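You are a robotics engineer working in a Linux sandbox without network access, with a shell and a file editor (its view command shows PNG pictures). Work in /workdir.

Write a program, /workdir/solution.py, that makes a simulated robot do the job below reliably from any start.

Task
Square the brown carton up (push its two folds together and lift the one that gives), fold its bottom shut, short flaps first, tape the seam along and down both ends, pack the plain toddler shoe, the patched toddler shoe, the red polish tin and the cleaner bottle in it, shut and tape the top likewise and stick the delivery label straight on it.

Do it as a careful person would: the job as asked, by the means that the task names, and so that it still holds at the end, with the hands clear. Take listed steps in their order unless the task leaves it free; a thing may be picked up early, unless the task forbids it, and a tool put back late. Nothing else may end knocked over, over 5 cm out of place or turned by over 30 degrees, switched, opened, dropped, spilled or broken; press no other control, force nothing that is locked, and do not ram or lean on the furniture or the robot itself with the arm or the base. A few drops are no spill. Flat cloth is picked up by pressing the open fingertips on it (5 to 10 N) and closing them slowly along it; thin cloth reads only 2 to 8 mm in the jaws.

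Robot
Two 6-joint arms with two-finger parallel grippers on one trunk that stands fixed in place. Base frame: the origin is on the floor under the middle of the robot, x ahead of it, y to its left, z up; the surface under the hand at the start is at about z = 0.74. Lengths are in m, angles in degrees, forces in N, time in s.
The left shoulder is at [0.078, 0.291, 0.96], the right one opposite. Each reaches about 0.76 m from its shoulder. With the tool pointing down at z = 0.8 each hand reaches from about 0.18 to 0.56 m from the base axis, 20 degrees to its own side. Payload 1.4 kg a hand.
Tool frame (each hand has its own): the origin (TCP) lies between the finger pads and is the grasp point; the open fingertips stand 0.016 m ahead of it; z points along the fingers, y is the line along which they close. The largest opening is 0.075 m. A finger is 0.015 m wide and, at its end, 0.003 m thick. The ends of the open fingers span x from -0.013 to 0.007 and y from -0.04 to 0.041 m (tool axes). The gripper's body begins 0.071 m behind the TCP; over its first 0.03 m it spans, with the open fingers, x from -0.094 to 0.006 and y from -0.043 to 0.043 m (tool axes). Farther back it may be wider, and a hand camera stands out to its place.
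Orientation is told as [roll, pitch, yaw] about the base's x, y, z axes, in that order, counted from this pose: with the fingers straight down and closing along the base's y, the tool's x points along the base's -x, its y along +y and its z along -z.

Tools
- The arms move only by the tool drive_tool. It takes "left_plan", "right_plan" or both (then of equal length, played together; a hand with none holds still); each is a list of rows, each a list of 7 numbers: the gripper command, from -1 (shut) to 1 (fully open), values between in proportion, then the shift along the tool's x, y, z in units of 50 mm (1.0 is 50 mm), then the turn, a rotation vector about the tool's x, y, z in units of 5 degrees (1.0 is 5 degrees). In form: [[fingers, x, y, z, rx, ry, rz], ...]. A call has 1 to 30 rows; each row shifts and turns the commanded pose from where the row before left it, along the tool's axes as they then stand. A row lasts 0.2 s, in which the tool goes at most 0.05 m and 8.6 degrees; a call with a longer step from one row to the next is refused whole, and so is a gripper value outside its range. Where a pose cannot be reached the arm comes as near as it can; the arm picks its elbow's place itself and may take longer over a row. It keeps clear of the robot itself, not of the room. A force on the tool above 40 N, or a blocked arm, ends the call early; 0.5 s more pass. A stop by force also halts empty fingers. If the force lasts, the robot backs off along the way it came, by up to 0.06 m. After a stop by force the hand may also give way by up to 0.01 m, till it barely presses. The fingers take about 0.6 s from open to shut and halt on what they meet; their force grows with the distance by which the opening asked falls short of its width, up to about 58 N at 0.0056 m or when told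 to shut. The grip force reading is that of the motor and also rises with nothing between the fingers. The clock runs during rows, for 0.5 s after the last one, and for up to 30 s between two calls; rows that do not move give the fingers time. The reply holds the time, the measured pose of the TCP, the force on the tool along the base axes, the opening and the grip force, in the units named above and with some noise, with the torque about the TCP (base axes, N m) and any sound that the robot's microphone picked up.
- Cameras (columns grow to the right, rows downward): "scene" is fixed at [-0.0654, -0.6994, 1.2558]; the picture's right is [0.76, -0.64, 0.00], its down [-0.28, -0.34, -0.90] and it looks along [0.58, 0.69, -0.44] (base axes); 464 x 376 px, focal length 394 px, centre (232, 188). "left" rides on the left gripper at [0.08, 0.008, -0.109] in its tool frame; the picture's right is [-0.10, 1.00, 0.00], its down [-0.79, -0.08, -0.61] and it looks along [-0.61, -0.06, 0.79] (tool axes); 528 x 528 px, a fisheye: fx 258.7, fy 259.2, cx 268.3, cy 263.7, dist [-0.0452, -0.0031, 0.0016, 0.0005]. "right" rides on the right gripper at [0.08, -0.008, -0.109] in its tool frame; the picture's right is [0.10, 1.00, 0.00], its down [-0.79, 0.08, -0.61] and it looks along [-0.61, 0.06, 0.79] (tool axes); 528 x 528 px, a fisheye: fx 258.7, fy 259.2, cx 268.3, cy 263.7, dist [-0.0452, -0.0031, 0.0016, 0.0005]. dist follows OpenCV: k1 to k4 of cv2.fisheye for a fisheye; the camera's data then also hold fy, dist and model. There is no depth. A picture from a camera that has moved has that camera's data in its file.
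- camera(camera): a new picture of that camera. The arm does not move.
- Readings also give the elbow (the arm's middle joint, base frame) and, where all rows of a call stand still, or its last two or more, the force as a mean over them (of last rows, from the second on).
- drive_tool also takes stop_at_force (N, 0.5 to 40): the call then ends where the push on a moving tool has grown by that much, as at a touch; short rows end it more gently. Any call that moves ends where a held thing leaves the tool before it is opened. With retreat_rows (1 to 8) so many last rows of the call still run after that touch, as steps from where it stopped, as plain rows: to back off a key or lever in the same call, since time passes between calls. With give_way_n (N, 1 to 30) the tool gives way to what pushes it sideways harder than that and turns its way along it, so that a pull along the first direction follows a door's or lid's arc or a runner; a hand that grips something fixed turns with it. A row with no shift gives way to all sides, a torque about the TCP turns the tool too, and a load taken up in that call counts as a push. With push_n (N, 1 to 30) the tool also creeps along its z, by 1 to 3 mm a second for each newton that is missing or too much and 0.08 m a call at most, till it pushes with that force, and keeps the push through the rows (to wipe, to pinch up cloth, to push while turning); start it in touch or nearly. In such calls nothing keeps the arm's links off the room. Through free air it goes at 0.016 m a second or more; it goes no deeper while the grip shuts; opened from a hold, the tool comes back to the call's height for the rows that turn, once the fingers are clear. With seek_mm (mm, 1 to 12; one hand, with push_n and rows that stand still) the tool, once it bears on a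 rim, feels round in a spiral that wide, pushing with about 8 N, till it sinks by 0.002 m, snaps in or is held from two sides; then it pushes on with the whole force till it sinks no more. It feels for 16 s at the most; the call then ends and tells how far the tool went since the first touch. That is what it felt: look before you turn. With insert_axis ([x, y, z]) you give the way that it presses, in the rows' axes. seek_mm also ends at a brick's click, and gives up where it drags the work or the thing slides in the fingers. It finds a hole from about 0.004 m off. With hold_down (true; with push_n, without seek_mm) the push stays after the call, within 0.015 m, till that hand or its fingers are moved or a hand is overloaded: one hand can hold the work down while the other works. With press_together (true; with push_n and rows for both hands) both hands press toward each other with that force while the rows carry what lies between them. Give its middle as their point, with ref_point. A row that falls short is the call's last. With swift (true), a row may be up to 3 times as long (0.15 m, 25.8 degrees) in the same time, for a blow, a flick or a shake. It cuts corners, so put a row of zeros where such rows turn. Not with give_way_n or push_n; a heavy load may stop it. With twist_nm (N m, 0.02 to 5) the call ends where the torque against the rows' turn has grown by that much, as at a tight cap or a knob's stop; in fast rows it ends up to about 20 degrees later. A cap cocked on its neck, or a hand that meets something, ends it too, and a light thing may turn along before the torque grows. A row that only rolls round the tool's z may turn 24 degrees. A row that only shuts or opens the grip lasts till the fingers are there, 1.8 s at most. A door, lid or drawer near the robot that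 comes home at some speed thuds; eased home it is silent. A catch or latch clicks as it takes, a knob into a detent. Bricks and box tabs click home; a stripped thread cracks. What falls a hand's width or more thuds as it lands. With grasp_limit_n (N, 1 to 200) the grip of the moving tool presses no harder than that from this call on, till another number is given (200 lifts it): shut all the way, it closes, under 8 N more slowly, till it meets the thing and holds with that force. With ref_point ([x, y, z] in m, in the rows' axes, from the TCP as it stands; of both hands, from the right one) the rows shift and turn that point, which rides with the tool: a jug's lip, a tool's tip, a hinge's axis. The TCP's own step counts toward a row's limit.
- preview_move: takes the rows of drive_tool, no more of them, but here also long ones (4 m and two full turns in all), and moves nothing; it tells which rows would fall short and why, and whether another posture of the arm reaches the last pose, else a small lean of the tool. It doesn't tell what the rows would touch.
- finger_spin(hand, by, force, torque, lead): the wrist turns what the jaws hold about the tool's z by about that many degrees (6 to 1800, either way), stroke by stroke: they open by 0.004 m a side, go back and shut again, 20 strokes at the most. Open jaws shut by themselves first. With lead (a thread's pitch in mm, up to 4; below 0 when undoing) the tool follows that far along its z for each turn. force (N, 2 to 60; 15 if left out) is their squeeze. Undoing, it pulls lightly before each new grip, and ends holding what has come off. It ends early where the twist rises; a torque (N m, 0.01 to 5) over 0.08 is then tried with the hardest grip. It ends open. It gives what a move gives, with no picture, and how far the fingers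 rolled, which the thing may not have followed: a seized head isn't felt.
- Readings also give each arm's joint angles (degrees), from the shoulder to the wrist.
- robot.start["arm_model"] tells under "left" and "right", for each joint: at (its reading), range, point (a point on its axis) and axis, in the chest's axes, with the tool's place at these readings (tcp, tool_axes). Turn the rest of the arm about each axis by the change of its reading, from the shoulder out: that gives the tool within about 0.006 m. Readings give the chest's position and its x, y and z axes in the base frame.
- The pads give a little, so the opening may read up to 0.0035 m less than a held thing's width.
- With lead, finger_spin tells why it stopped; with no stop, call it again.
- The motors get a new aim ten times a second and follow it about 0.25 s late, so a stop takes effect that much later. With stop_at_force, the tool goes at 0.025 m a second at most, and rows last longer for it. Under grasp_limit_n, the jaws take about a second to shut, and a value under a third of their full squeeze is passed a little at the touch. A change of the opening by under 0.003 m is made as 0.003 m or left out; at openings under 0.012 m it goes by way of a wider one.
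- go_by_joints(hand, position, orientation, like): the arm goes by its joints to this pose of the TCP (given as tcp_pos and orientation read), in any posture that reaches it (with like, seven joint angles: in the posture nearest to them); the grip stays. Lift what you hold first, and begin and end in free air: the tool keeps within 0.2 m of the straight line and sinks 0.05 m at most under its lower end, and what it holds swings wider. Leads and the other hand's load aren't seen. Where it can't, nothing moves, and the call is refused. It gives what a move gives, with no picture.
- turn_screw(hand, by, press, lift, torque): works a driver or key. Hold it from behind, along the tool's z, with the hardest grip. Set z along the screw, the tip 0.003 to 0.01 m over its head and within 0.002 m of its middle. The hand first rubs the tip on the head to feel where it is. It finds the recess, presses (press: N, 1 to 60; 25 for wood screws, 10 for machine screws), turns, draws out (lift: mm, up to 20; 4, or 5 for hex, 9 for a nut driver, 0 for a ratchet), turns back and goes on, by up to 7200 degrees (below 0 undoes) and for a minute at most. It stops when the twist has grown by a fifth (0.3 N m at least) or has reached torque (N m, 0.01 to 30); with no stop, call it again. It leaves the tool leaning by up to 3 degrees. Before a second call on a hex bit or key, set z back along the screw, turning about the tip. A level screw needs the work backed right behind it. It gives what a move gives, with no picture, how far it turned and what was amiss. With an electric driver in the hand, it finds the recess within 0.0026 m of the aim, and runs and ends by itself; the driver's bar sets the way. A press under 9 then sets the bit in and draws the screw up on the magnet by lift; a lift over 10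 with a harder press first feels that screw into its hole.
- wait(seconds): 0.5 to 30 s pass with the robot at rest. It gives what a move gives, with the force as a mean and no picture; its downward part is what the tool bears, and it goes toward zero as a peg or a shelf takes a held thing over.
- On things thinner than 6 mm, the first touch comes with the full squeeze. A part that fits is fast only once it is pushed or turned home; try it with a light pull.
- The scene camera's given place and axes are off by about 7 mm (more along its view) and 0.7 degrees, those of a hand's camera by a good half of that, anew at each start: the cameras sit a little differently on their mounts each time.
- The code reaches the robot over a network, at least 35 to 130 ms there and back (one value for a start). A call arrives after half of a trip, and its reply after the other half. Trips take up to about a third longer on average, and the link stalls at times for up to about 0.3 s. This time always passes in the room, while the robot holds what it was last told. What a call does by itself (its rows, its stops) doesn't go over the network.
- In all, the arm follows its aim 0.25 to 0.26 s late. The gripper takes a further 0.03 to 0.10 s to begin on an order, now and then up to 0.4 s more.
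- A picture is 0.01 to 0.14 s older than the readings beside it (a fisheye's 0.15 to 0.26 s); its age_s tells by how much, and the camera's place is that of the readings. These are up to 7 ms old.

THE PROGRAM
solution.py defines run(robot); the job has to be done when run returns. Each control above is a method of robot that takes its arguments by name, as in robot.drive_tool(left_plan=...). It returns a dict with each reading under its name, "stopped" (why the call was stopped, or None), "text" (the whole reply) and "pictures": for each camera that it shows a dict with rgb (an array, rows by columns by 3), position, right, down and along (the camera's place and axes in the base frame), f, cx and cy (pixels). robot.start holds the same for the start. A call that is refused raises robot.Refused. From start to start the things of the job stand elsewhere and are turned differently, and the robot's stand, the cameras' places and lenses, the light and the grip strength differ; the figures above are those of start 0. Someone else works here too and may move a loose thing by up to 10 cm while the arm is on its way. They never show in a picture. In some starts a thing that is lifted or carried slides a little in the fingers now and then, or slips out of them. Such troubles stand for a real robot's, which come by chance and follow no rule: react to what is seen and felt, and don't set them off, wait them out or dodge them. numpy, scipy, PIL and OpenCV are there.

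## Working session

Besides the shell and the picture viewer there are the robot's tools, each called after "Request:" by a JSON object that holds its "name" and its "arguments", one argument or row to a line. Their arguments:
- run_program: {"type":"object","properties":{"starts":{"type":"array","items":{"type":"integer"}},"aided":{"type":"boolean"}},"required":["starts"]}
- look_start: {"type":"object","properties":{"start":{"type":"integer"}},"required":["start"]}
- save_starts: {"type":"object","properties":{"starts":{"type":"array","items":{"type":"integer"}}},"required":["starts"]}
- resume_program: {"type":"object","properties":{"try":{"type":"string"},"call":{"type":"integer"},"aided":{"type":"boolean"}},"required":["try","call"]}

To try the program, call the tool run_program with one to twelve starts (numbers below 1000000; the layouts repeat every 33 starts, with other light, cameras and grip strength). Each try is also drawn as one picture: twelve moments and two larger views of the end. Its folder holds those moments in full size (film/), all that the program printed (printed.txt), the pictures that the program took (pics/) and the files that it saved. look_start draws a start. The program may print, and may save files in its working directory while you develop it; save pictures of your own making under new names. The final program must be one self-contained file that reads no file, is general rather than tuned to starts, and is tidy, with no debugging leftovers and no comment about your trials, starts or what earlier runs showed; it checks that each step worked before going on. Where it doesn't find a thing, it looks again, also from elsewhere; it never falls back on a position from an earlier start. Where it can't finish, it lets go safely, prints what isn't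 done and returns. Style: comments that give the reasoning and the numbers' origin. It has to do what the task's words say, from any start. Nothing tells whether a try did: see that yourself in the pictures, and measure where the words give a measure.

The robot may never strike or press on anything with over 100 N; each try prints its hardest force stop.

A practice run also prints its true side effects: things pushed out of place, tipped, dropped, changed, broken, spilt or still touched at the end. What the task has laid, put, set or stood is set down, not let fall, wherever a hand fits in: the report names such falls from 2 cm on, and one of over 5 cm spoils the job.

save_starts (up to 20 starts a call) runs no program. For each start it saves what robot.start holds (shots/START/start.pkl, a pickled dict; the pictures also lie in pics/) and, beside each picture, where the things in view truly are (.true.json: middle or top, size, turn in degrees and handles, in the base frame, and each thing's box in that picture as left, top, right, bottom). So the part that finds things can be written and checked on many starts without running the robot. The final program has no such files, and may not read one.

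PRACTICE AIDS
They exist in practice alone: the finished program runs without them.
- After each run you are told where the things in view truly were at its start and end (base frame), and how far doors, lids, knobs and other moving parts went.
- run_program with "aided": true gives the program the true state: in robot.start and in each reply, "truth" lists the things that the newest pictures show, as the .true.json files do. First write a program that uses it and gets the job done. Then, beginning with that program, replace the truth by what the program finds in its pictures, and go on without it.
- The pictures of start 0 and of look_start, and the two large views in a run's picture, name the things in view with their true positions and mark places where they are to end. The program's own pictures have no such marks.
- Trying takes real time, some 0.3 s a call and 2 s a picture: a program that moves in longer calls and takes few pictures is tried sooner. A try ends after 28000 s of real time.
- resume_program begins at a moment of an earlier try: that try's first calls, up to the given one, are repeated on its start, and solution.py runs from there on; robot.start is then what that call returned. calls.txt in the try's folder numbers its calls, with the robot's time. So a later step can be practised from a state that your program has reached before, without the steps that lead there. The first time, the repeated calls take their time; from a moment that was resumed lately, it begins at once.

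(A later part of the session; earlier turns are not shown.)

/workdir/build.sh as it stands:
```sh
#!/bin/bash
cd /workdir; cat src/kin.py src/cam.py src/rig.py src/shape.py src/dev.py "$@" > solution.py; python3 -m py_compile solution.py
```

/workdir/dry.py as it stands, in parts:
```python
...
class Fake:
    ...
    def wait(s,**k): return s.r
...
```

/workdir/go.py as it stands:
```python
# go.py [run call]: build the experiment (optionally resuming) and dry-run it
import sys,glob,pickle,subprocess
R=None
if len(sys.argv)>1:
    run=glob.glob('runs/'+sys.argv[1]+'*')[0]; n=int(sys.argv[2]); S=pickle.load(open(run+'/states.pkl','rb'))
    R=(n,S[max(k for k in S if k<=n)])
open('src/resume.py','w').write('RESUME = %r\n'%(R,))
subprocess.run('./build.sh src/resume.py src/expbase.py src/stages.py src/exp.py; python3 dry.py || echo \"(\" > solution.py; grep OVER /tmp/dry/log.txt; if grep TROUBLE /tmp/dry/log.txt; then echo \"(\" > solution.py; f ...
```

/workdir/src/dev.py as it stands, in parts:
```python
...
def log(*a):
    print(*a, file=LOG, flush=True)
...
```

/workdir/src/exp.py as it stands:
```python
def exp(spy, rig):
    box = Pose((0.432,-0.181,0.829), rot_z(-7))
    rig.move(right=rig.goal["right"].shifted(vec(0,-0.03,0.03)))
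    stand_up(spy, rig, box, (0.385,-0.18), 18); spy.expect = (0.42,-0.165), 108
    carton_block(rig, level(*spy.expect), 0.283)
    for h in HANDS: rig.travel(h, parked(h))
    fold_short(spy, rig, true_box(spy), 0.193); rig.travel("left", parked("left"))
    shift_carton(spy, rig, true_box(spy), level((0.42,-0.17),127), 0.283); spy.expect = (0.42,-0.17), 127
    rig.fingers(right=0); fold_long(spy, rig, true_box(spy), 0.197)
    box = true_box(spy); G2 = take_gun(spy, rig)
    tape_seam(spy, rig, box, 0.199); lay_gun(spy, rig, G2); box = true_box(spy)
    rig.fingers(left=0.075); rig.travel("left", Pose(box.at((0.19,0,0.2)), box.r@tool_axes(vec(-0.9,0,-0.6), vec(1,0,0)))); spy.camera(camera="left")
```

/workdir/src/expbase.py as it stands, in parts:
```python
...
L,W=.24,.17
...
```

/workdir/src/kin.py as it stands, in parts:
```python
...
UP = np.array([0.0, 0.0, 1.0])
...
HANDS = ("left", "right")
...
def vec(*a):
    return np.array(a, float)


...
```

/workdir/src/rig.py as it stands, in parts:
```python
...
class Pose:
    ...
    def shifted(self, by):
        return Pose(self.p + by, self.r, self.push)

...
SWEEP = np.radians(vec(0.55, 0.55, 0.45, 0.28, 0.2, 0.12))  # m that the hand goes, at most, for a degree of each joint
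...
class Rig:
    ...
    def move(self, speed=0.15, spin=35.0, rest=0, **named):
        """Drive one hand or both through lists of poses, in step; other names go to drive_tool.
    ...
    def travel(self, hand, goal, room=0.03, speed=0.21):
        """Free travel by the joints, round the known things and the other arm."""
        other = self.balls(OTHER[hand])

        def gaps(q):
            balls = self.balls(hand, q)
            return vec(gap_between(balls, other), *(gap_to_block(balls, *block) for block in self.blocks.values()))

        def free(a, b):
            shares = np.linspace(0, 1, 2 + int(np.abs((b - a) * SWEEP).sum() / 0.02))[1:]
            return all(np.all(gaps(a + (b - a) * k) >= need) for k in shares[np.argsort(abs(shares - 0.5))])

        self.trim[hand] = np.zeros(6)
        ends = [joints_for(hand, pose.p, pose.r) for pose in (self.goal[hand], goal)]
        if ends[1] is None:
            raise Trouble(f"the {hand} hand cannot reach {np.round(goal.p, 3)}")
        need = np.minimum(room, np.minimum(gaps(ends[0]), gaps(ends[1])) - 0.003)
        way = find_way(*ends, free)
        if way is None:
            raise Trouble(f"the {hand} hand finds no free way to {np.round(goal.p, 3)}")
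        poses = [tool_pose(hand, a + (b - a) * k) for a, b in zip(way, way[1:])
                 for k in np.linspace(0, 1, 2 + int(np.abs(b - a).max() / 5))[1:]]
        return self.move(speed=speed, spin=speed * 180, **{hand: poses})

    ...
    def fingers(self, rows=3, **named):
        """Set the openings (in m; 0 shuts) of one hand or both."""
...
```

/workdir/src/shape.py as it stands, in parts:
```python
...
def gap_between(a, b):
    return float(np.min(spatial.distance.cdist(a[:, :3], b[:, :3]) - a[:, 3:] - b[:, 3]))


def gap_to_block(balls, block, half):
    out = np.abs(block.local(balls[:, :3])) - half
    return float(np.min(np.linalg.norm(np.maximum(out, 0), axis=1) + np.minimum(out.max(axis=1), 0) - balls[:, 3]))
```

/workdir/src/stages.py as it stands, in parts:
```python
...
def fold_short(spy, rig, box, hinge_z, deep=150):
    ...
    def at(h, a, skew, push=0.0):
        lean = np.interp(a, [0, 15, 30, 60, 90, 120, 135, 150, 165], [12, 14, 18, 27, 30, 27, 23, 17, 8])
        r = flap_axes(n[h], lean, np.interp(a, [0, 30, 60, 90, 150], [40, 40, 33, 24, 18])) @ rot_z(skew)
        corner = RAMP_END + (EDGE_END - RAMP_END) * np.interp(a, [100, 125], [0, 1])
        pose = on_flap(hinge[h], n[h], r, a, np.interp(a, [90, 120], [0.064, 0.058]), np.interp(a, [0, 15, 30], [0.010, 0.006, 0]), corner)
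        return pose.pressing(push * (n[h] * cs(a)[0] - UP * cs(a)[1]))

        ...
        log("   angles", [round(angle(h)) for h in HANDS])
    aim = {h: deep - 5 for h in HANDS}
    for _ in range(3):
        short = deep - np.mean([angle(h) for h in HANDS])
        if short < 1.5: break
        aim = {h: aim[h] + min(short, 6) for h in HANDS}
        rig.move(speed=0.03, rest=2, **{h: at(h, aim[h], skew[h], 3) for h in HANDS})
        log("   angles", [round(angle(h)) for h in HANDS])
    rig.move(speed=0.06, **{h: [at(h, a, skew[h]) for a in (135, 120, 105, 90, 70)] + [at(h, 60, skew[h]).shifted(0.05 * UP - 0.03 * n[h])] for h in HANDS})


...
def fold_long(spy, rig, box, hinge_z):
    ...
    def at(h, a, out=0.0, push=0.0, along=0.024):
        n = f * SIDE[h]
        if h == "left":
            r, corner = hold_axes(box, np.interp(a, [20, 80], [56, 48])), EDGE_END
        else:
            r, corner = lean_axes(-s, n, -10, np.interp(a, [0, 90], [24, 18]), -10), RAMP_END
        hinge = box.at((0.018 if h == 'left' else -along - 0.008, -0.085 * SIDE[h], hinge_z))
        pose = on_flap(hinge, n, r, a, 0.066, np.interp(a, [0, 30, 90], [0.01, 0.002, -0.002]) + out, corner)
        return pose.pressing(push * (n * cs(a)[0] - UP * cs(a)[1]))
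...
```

Request:
{"name": "resume_program", "arguments": {
  "try": "runs/026_start0",
  "call": 59,
  "aided": true
}}

```text
start 0: the program crashed; ended at 276 s after 46 calls; force stops 0; side effects: none; picture: runs/046_start0/film.png
truly, at the start (base frame, m): plain toddler shoe middle [0.385, 0.166, 0.761], turned -88.0 degrees; brown carton inside top [0.426, -0.129, 0.828], turned -95.0 degrees; patched toddler shoe middle [0.385, 0.074, 0.761], turned -91.0 degrees; red polish tin middle [0.431, 0.267, 0.752], turned 167.0 degrees; cleaner bottle middle [0.687, 0.007, 0.784], turned 69.0 degrees; delivery label middle [0.565, 0.185, 0.815], turned -90.0 degrees; brown carton left bottom flap middle [0.384, -0.089, 0.749], turned to 0.0 degrees (shut 90.0, open 0.0); brown carton front bottom flap middle [0.377, -0.124, 0.742], turned to 0.0 degrees (shut 90.0, open 0.0); brown carton left wall middle [0.479, -0.098, 0.749], turned to 2.0 degrees (shut 90.0, open 0.0); brown carton back bottom flap middle [0.361, -0.293, 0.752], turned to 0.0 degrees (shut 90.0, open 0.0); brown carton right bottom flap middle [0.362, -0.328, 0.745], turned to -0.0 degrees (shut 90.0, open 0.0); label feeder middle [0.591, 0.185, 0.777], turned -90.0 degrees; brown carton back wall middle [0.459, -0.302, 0.752], turned to 178.0 degrees (shut 90.0, open 0.0); brown carton left top flap middle [0.573, -0.107, 0.749], turned to 0.0 degrees (shut 90.0, open 0.0); brown carton right wall middle [0.456, -0.337, 0.745], turned to 2.0 degrees (shut 90.0, open 0.0); brown carton front top flap middle [0.574, -0.142, 0.742], turned to 0.0 degrees (shut 90.0, open 0.0)
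truly, at the end (base frame, m): brown carton middle [0.431, -0.175, 0.881], turned -72.0 degrees; plain toddler shoe middle [0.385, 0.166, 0.761], turned -88.0 degrees; brown carton inside top [0.514, -0.148, 0.931], turned -72.0 degrees; patched toddler shoe middle [0.385, 0.074, 0.761], turned -91.0 degrees; red polish tin middle [0.431, 0.267, 0.752], turned 167.0 degrees; cleaner bottle middle [0.687, 0.007, 0.784], turned 69.0 degrees; delivery label middle [0.565, 0.185, 0.815], turned -90.0 degrees; brown carton front bottom flap middle [0.411, -0.181, 0.975], turned to -29.0 degrees (shut 90.0, open 0.0); brown carton right bottom flap middle [0.541, -0.227, 0.941], turned to 80.1 degrees (shut 90.0, open 0.0); brown carton left bottom flap middle [0.489, -0.077, 0.938], turned to 83.0 degrees (shut 90.0, open 0.0); brown carton right wall middle [0.552, -0.268, 0.881], turned to 87.5 degrees (shut 90.0, open 0.0); brown carton back bottom flap middle [0.599, -0.128, 0.98], turned to -1.4 degrees (shut 90.0, open 0.0); brown carton left wall middle [0.478, -0.035, 0.881], turned to 87.5 degrees (shut 90.0, open 0.0); brown carton front top flap middle [0.427, -0.176, 0.783], turned to -6.0 degrees (shut 90.0, open 0.0); brown carton back wall middle [0.599, -0.128, 0.881], turned to 92.5 degrees (shut 90.0, open 0.0); brown carton right top flap middle [0.552, -0.268, 0.786], turned to 0.0 degrees (shut 90.0, open 0.0)
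truly, parts that move: brown carton left bottom flap turns from 90 (shut) to 0 (open) degrees: 0 at the start, 0 to 152.3 on the way, 83 at the end; brown carton front bottom flap turns from 90 (shut) to 0 (open) degrees: 0 at the start, -56.5 to 0.6 on the way, -29 at the end; brown carton left wall turns from 90 (shut) to 0 (open) degrees: 2 at the start, 2 to 135 on the way, 87.5 at the end; brown carton back bottom flap turns from 90 (shut) to 0 (open) degrees: 0 at the start, -10.2 to 1.3 on the way, -1.4 at the end; brown carton right bottom flap turns from 90 (shut) to 0 (open) degrees: -0 at the start, -0 to 146.7 on the way, 80.1 at the end; brown carton back wall turns from 90 (shut) to 0 (open) degrees: 178 at the start, 45 to 178 on the way, 92.5 at the end; brown carton left top flap turns from 90 (shut) to 0 (open) degrees: 0 at the start, 0 to 2.6 on the way, 1.3 at the end; brown carton right wall turns from 90 (shut) to 0 (open) degrees: 2 at the start, 2 to 135 on the way, 87.5 at the end
Traceback (most recent call last):
  File "solution.py", line 545, in run
    try: exp(spy, rig)
         ~~~^^^^^^^^^^
  File "solution.py", line 869, in exp
    rig.fingers(right=0); fold_long(spy, rig, true_box(spy), 0.197)
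                          ~~~~~~~~~^^^^^^^^^^^^^^^^^^^^^^^^^^^^^^^^
  File "solution.py", line 765, in fold_long
    log("long margins", {h: [round(margin(h, [at(h, a)])) for a in (0, 45, 90)] for h in HANDS}, [round(gap_between(*[hand_balls(h, at(h, a), 0) for h in HANDS]), 3) for a in (0,45,90)])
                                                                                                                      ~~~~~~~~~~^^^^^^^^^^^^^^^^
  File "solution.py", line 460, in hand_balls
    return balls_at(hand, joints_for(hand, pose.p, pose.r), opening, *held)
  File "solution.py", line 453, in balls_at
    (shoulder, elbow, pitch, wrist, tcp), r = arm_frames(hand, q)
                                              ~~~~~~~~~~^^^^^^^^^
  File "solution.py", line 88, in arm_frames
    r = rot_z(-s * q[0])
                   ~^^^
TypeError: 'NoneType' object is not subscriptable
```

```bash
cd /workdir; cat > lg.sh <<'EOF'
#!/bin/bash
# lg.sh [from] [to]: compact log of the last run
r=$(ls -d runs/* | tail -n 1); echo $r
sed -E 's/ t[0-9]+ / /; s/ (ba|fr|le|ri)tf=-?[0-9]\.[0-9]//g; s/ riw=[0-9.]+//; s/, /,/g; s/\[0\./[./g; s/,0\./,./g; s/,-0\./,-./g; s/  +/ /g; s/ t90$//; s/heard: //' $r/log.txt | awk -v a=${1:-0} -v b=${2:-9999} '/^#/{n=substr($1,2)+0} n>=a&&n<=b' | grep -vE "${X:-^zzz}" | cut -c1-${W:-170}
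EOF
chmod +x lg.sh; X=' cam ' ./lg.sh 78 125
```

```text
runs/046_start0
#78 R[.458,-.144,1.056] F[-2,-2,-2] o40 e[-1,-1,-1] babf=1.3 lew=81.1 C[.338,-.181,.881] y-71
#79 L[.371,.356,1.18] F[0,-1,0] o0 e[4,0,-1] babf=1.3 lew=81.1 C[.338,-.181,.881] y-71
#80 R[.371,-.352,1.181] F[2,-1,4] o40 e[-1,-2,-3] babf=1.3 lew=81.1 C[.338,-.181,.881] y-71
box [ 0.424 -0.165] 109.0 81.1
skew {'left': 0,'right': 10}
#82 L[.371,.357,1.181] F[0,-1,-1] o0 e[3,1,0] R[.37,-.353,1.181] F[-1,1,-2] o0 e[-2,-3,-3] babf=1.3 lew=81.1 C[.338,-.181,.881] y-71
#83 L[.369,-.003,1.022] F[-2,5,-2] o0 e[0,-1,0] babf=1.3 lew=81.1 C[.338,-.181,.881] y-71
#84 R[.483,-.332,1.027] F[0,0,1] o0 e[-3,-2,2] babf=1.3 lew=81.1 C[.338,-.181,.881] y-71
#85 L[.369,-.002,1.019] F[2,-6,1] o0 e[0,-1,-2] R[.485,-.33,1.024] F[-1,0,0] o0 e[-2,-2,2] babf=1.3 lew=81.1 C[.338,-.181,.881] y-71
#86 L[.393,-.062,1.006] F[-1,1,4] o0 e[0,9,2] R[.468,-.269,1.007] F[4,-4,2] o0 e[6,-12,3] lebf=27.1 lew=83.3 ribf=23.4 C[.338,-.18,.881] y-73
 angles [17,15]
#87 L[.413,-.088,.956] F[-2,2,6] o0 e[9,5,10] R[.467,-.234,.952] F[-2,-2,4] o0 e[12,-5,6] babf=-1.4 frbf=-1.5 lebf=89.9 lew=87.8 ribf=94.1 C[.345,-.186,.881] y-73
 angles [88,94]
#88 L[.405,-.089,.916] F[-3,2,2] o0 e[7,-11,8] R[.464,-.235,.914] F[-3,2,3] o0 e[0,7,4] babf=-1.4 frbf=-1.5 lebf=135.4 lew=87.8 ribf=131.9 C[.344,-.186,.881] y-73
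 angles [133,134]
#89 L[.403,-.083,.907] F[-2,1,1] o0 e[7,-12,5] R[.464,-.241,.906] F[2,2,3] o0 e[-2,7,2] babf=-1.4 frbf=-1.5 lebf=146.6 lew=87.8 ribf=141.7 C[.344,-.186,.881] y-73
 angles [145,144]
#90 L[.402,-.079,.904] F[-3,2,0] o0 e[6,-12,4] R[.466,-.245,.904] F[0,3,3] o0 e[-2,6,2] babf=-1.4 frbf=-1.5 lebf=152.3 lew=87.7 ribf=146.7 C[.344,-.186,.881] y-73
 angles [151,150]
#91 L[.394,-.062,1.03] F[3,-5,2] o0 e[1,-2,-2] R[.468,-.268,1.031] F[-2,1,-1] o0 e[-2,-2,0] babf=-1.4 frbf=-1.5 lebf=83.4 lew=87.7 ribf=80.5 C[.343,-.187,.881] y-73
#92 L[.368,.359,1.18] F[-2,-2,-3] o0 e[1,3,-2] babf=-1.4 frbf=-1.5 lebf=83.4 lew=87.7 ribf=80.5 C[.343,-.187,.881] y-73
box [ 0.427 -0.164] 107.0 87.7
shift 0 -5.326668940038687
#94 R[.468,-.268,1.031] F[-1,0,0] o51 e[-2,-2,0] babf=-1.4 frbf=-1.5 lebf=83.4 lew=87.7 ribf=80.5 C[.343,-.187,.881] y-73
#95 R[.352,-.185,1.055] F[4,0,2] o51 e[-2,-1,1] babf=-1.4 frbf=-1.5 lebf=83.4 lew=87.6 ribf=80.2 C[.324,-.18,.881] y-79
#96 R[.326,-.189,1.01] F[-4,-2,12] o51 e[-28,-5,6] babf=-1.4 frbf=-42.3 frtf=-20.1 lebf=83.2 lew=87.5 ribf=80.1 C[.354,-.174,.877] y-79 t89
#97 R[.349,-.182,1.004] F[-6,-4,6] o51 e[-24,-2,3] babf=-1.4 frbf=-50.7 frtf=-19.7 lebf=83.2 lew=87.6 ribf=80.1 C[.386,-.164,.878] y-79 t89
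#98 R[.357,-.18,1.004] F[-4,-2,5] o0 e[-15,0,4] babf=-1.4 frbf=-52.8 frtf=-15.8 lebf=83.1 lew=87.5 ribf=80.1 C[.42,-.154,.879] y-79 t89
#99 R[.373,-.209,1.007] F[0,3,7] o0 e[-7,6,4] babf=-1.4 frbf=-51.1 frtf=-13.5 lebf=83.1 lew=87.5 ribf=80.1 C[.433,-.174,.88] y-74 t89
#100 R[.365,-.215,1.006] F[-2,2,3] o0 e[-4,5,2] babf=-1.4 frbf=-50.6 frtf=-10.9 lebf=83.1 lew=87.5 ribf=80.1 C[.427,-.179,.881] y-73 t88
#101 R[.362,-.216,1.002] F[0,0,7] o0 e[-7,5,3] babf=-1.4 frbf=-53.6 frtf=-10.9 lebf=83.1 lew=87.5 ribf=80.1 C[.426,-.179,.881] y-73 t88
#102 R[.362,-.219,1.0] F[1,0,7] o40 e[-7,1,1] babf=-1.4 frbf=-56.5 frtf=-12.8 lebf=83.1 lew=87.5 ribf=80.1 C[.441,-.171,.88] y-73 t89
#103 R[.369,-.222,1.048] F[3,1,0] o40 e[-1,-1,-1] babf=-1.4 frbf=-29 frtf=-6 lebf=83 lew=87.5 ribf=80.1 C[.431,-.175,.881] y-72
#104 R[.369,-.223,1.049] F[2,1,0] o0 e[0,-2,0] babf=-1.4 frbf=-29 frtf=-6 lebf=83 lew=87.5 ribf=80.1 C[.431,-.175,.881] y-72
box [ 0.515 -0.152] 108.0 87.5
```

```bash
cd /workdir; python3 - <<'EOF'
s=open('src/rig.py').read()
s=s.replace('''        def gaps(q):
            balls = self.balls(hand, q)
            return vec(gap_between(balls, other), *(gap_to_block(balls, *block) for block in self.blocks.values()))

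        def free(a, b):
            shares = np.linspace(0, 1, 2 + int(np.abs((b - a) * SWEEP).sum() / 0.02))[1:]
            return all(np.all(gaps(a + (b - a) * k) >= need) for k in shares[np.argsort(abs(shares - 0.5))])
''','''        def gaps(q):
            balls = self.balls(hand, q)
            return balls[0, :3], vec(gap_between(balls, other), *(gap_to_block(balls, *b) for b in self.blocks.values()))

        def clear(q):
            # Near either end less room will do, but it has to grow with the distance from there.
            tip, have = gaps(q)
            need = [gap - 0.003 + 0.3 * np.linalg.norm(tip - place) for place, gap in at_ends]
            return np.all(have >= np.minimum(room, np.min(need, axis=0)))

        def free(a, b):
            shares = np.linspace(0, 1, 2 + int(np.abs((b - a) * SWEEP).sum() / 0.02))[1:]
            return all(clear(a + (b - a) * k) for k in shares[np.argsort(abs(shares - 0.5))])
''').replace("        need = np.minimum(room, np.minimum(gaps(ends[0]), gaps(ends[1])) - 0.003)\n","        at_ends = [gaps(q) for q in ends]\n")
open('src/rig.py','w').write(s)
s=open('src/stages.py').read()
s=s.replace("+ [at(h, 60, skew[h]).shifted(0.05 * UP - 0.03 * n[h])] for h in HANDS})","+ [at(h, 45, skew[h]).shifted(0.065 * UP - 0.05 * n[h])] for h in HANDS})")
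s=s.replace("    rig.move(speed=0.06, **{h: [at(h, a, skew[h]) for a in (135,","    spy.wait(seconds=15)\n    rig.move(speed=0.06, **{h: [at(h, a, skew[h]) for a in (135,")
open('src/stages.py','w').write(s)
s=open('src/exp.py').read()
a=s.index("    box = Pose"); b=s.index("    fold_short")
s=s[:a]+"    spy.expect = (0.42,-0.165), 108\n"+s[b:]
open('src/exp.py','w').write(s)
EOF
time python3 go.py 046 80; grep -v '^#' /tmp/dry/log.txt | grep -E "TROU|OVER"
```

```text
dry ok 86
OVER 3.7
OVER 3.7
real	0m1.485s
user	0m1.502s
sys	0m0.103s
```

Request:
{"name": "resume_program", "arguments": {
  "try": "runs/046_start0",
  "call": 80,
  "aided": true
}}

```text
start 0: the program ran to its end; ended at 341 s after 54 calls; force stops 0; side effects: parcel left bottom is still touched; parcel back bottom is still touched; parcel gun is still touched; parcel front bottom is still touched; picture: runs/047_start0/film.png
truly, at the start (base frame, m): plain toddler shoe middle [0.385, 0.166, 0.761], turned -88.0 degrees; brown carton inside top [0.426, -0.129, 0.828], turned -95.0 degrees; patched toddler shoe middle [0.385, 0.074, 0.761], turned -91.0 degrees; red polish tin middle [0.431, 0.267, 0.752], turned 167.0 degrees; cleaner bottle middle [0.687, 0.007, 0.784], turned 69.0 degrees; delivery label middle [0.565, 0.185, 0.815], turned -90.0 degrees; brown carton left bottom flap middle [0.384, -0.089, 0.749], turned to 0.0 degrees (shut 90.0, open 0.0); brown carton front bottom flap middle [0.377, -0.124, 0.742], turned to 0.0 degrees (shut 90.0, open 0.0); brown carton left wall middle [0.479, -0.098, 0.749], turned to 2.0 degrees (shut 90.0, open 0.0); brown carton back bottom flap middle [0.361, -0.293, 0.752], turned to 0.0 degrees (shut 90.0, open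 0.0); brown carton right bottom flap middle [0.362, -0.328, 0.745], turned to -0.0 degrees (shut 90.0, open 0.0); label feeder middle [0.591, 0.185, 0.777], turned -90.0 degrees; brown carton back wall middle [0.459, -0.302, 0.752], turned to 178.0 degrees (shut 90.0, open 0.0); brown carton left top flap middle [0.573, -0.107, 0.749], turned to 0.0 degrees (shut 90.0, open 0.0); brown carton right wall middle [0.456, -0.337, 0.745], turned to 2.0 degrees (shut 90.0, open 0.0); brown carton front top flap middle [0.574, -0.142, 0.742], turned to 0.0 degrees (shut 90.0, open 0.0)
truly, at the end (base frame, m): brown carton middle [0.437, -0.189, 0.881], turned -8.0 degrees; plain toddler shoe middle [0.385, 0.166, 0.761], turned -88.0 degrees; brown carton inside top [0.45, -0.103, 0.931], turned -8.0 degrees; patched toddler shoe middle [0.385, 0.074, 0.761], turned -91.0 degrees; red polish tin middle [0.431, 0.267, 0.752], turned 167.0 degrees; cleaner bottle middle [0.687, 0.007, 0.784], turned 69.0 degrees; delivery label middle [0.565, 0.185, 0.815], turned -90.0 degrees; brown carton left bottom flap middle [0.369, -0.092, 0.912], turned to 120.6 degrees (shut 90.0, open 0.0); red tape gun middle [0.465, -0.55, 0.89], turned 35.0 degrees; brown carton left wall middle [0.332, -0.085, 0.882], turned to 87.7 degrees (shut 90.0, open 0.0); brown carton front bottom flap middle [0.437, -0.187, 0.98], turned to 2.5 degrees (shut 90.0, open 0.0); brown carton back bottom flap middle [0.466, -0.036, 0.977], turned to 24.4 degrees (shut 90.0, open 0.0); brown carton back wall middle [0.469, -0.018, 0.882], turned to 92.3 degrees (shut 90.0, open 0.0); brown carton right bottom flap middle [0.531, -0.113, 0.934], turned to 89.5 degrees (shut 90.0, open 0.0); brown carton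 left top flap middle [0.333, -0.085, 0.787], turned to 1.2 degrees (shut 90.0, open 0.0); brown carton front top flap middle [0.437, -0.188, 0.783], turned to 0.7 degrees (shut 90.0, open 0.0)
truly, parts that move: brown carton left bottom flap turns from 90 (shut) to 0 (open) degrees: 0 at the start, 0 to 153.4 on the way, 120.6 at the end; brown carton front bottom flap turns from 90 (shut) to 0 (open) degrees: 0 at the start, -1.5 to 15.7 on the way, 2.5 at the end; brown carton left wall turns from 90 (shut) to 0 (open) degrees: 2 at the start, 2 to 87.8 on the way, 87.7 at the end; brown carton back bottom flap turns from 90 (shut) to 0 (open) degrees: 0 at the start, -10.2 to 39.1 on the way, 24.4 at the end; brown carton right bottom flap turns from 90 (shut) to 0 (open) degrees: -0 at the start, -0 to 147 on the way, 89.5 at the end; brown carton back wall turns from 90 (shut) to 0 (open) degrees: 178 at the start, 92.2 to 178 on the way, 92.3 at the end; brown carton left top flap turns from 90 (shut) to 0 (open) degrees: 0 at the start, 0 to 1.3 on the way, 1.2 at the end; brown carton right wall turns from 90 (shut) to 0 (open) degrees: 2 at the start, 2 to 87.8 on the way, 87.7 at the end
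```

```bash
cd /workdir; X=' cam ' ./lg.sh 90 122 | sed -E 's/ F\[[-0-9,]+\]//g; s/ lew=87.[0-9]//'
```

```text
runs/047_start0
#90 L[.402,-.08,.903] o0 e[6,-12,4] R[.466,-.245,.904] o0 e[-2,7,3] babf=-1.4 frbf=-1.5 lebf=152 ribf=146.3 C[.345,-.186,.881] y-73
 angles [151,149]
#91 L[.402,-.079,.902] o0 e[6,-11,4] R[.466,-.246,.904] o0 e[-2,6,3] babf=-1.4 frbf=-1.5 lebf=153.4 ribf=147 C[.345,-.186,.881] y-73
#92 L[.383,-.033,1.055] o0 e[0,0,-3] R[.477,-.297,1.06] o0 e[-2,-1,0] babf=-1.4 frbf=-1.5 lebf=93.7 ribf=89.6 C[.344,-.186,.881] y-73
#93 L[.369,.359,1.18] o0 e[2,3,-1] babf=-1.4 frbf=-1.5 lebf=93.7 ribf=89.6 C[.344,-.186,.881] y-73
box [ 0.428 -0.163] 107.0 87.8
shift 0 -5.326668940038687
#95 R[.476,-.296,1.059] o51 e[-2,-1,-1] babf=-1.4 frbf=-1.5 lebf=93.7 ribf=89.6 C[.344,-.186,.881] y-73
#96 R[.353,-.184,1.055] o51 e[-2,-1,1] babf=-1.4 frbf=-1.5 lebf=93.7 ribf=89.6 C[.344,-.186,.881] y-73
#97 R[.352,-.184,1.005] o51 e[-3,-1,1] babf=-1.4 frbf=-1.5 lebf=93.7 ribf=89.6 C[.344,-.186,.881] y-73
#98 R[.354,-.183,1.004] o51 e[-3,-1,1] babf=-1.4 frbf=-1.5 lebf=93.7 ribf=89.6 C[.344,-.186,.881] y-73
#99 R[.355,-.183,1.004] o2 e[-2,-1,1] babf=-1.4 lebf=93.6 ribf=89.6 C[.353,-.183,.881] y-72
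#100 R[.363,-.217,1.007] o2 e[0,-1,0] babf=-1.4 frbf=-1.3 lebf=93.6 ribf=89.6 C[.36,-.216,.885] y-53 t91
#101 R[.361,-.216,1.007] o2 e[1,0,-1] babf=-1.4 frbf=-1.2 lebf=93.6 ribf=89.6 C[.359,-.216,.885] y-53 t91
#102 R[.36,-.216,1.003] o2 e[-1,-1,0] babf=-1.4 lebf=93.6 ribf=89.6 C[.357,-.216,.881] y-52
#103 R[.36,-.216,1.002] o40 e[0,-1,-1] babf=-1.4 lebf=93.6 ribf=89.6 C[.357,-.216,.881] y-52
#104 R[.361,-.217,1.052] o40 e[0,-2,-1] babf=-1.4 lebf=93.6 ribf=89.6 C[.357,-.216,.881] y-52
#105 R[.361,-.218,1.052] o0 e[0,-2,-1] babf=-1.4 lebf=93.6 ribf=89.6 C[.357,-.216,.881] y-52
box [ 0.428 -0.166] 128.0 87.7
long margins {'left': [28,29,29],'right': [18,19,26]} [.121,.04,.017]
#107 L[.511,-.066,1.017] o0 e[-1,-2,-2] babf=-1.4 lebf=93.6 ribf=89.6 C[.357,-.216,.881] y-52
#108 R[.346,-.273,1.018] o0 e[-2,0,-1] babf=-1.4 lebf=93.6 ribf=89.6 C[.357,-.216,.881] y-52
#109 L[.501,-.074,1.016] o0 e[0,-1,-3] R[.355,-.266,1.018] o0 e[-3,-2,-1] babf=-1.4 lebf=93.6 ribf=89.6 C[.357,-.216,.881] y-52
#110 L[.5,-.073,1.018] o0 e[-1,-1,-4] R[.359,-.266,1.019] o0 e[-2,-3,0] babf=-1.4 lebf=93.6 ribf=89.6 C[.357,-.216,.881] y-52
#111 L[.467,-.098,1.017] o0 e[17,11,6] R[.4,-.235,1.014] o0 e[-11,-10,-1] babf=14.7 frbf=15.7 lebf=93.6 ribf=89.6 C[.387,-.231,.881] y-39
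#112 L[.42,-.118,.944] o0 e[2,0,1] R[.431,-.209,.954] o0 e[-1,-3,1] babf=39.1 frbf=7 lebf=100 ribf=89.6 C[.447,-.169,.881] y-21
 tips [array([ 36.,-20.,-13.]),array([-35., 22., -2.])]
#113 R[.446,-.224,.954] o0 e[0,-1,1] babf=39.1 frbf=7.1 lebf=100 ribf=89.6 C[.447,-.169,.881] y-21
#114 L[.436,-.12,.956] o0 e[-1,1,0] babf=39.1 frbf=7.1 lebf=93.7 ribf=89.6 C[.447,-.169,.881] y-21
#115 L[.423,-.136,.959] o62 e[11,4,3] babf=25.1 frbf=4 lebf=93.6 ribf=89.6 C[.44,-.187,.881] y-9
#116 L[.404,-.122,.938] o62 e[13,-9,13] babf=24.3 frbf=3 lebf=107.6 ribf=89.6 C[.439,-.187,.881] y-8
#117 R[.455,-.234,.984] o0 e[-1,-2,-1] babf=24.6 frbf=2.6 lebf=117.1 ribf=89.6 C[.439,-.189,.881] y-8 t89
box [ 0.455 -0.104] 172.0 87.7
#119 R[.455,-.235,.984] o60 e[-1,-3,0] babf=24.2 frbf=2.5 lebf=119.2 ribf=89.5 C[.439,-.188,.881] y-8
#120 R[.39,-.577,.849] o60 e[1,-1,-2] babf=24.2 frbf=2.5 lebf=119.8 ribf=89.5 C[.438,-.188,.881] y-8
#121 R[.388,-.577,.771] o60 e[-2,-1,-1] babf=24.3 frbf=2.5 lebf=119.9 ribf=89.5 C[.438,-.188,.881] y-8
#122 R[.388,-.577,.771] o22 e[-2,-1,0] babf=24.3 frbf=2.5 lebf=119.9 ribf=89.5 C[.438,-.188,.881] y-8
```

```bash
cd /workdir
python3 - <<'EOF'
s=open('src/stages.py').read()
s=s.replace("hinge = box.at((0.018 if h == 'left' else -along - 0.008,","hinge = box.at((np.interp(a, [0, 25, 70], [-0.015, -0.003, 0.018] if h == 'left' else [0.003, 0.003, -along - 0.008]),")
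open('src/stages.py','w').write(s)
s=open('src/exp.py').read()
a=s.index("    spy.expect"); b=s.index("    rig.fingers(right=0); fold_long")
s=s[:a]+"    spy.expect = (0.42,-0.17), 127\n"+s[b:].replace("rig.fingers(right=0); ","")
open('src/exp.py','w').write(s)
EOF
time python3 go.py 047 105; grep -v '^#' /tmp/dry/log.txt | grep -E "TROU|OVER|long"
```

```text
dry ok 65
OVER 2.0
long margins {'left': [22, 27, 29], 'right': [21, 22, 27]} [0.098, 0.014, 0.017]
OVER 2.0
real	0m1.212s
user	0m1.228s
sys	0m0.106s
```

```bash
cd /workdir && ls && wc -l src/*.py
```

```text
__pycache__
ba0.py
ba1.py
ba2.py
build.sh
dry.py
dumptrue.py
fitk.py
go.py
last.sh
lay.py
lg.sh
mont.py
o1.py
o2.py
o3.py
o4.py
o5.py
pics
reach.py
runs
shape.py
shots
show.py
solution.py
src
start0
t1.py
t2.py
t3.py
v
vlib.py
zoom.py
   37 src/cam.py
   61 src/dev.py
    6 src/exp.py
  142 src/expbase.py
  134 src/kin.py
   41 src/probe1.py
   28 src/probe2.py
   23 src/probe3.py
   21 src/probe_base.py
    1 src/resume.py
  254 src/rig.py
   50 src/shape.py
  188 src/stages.py
  986 total
```

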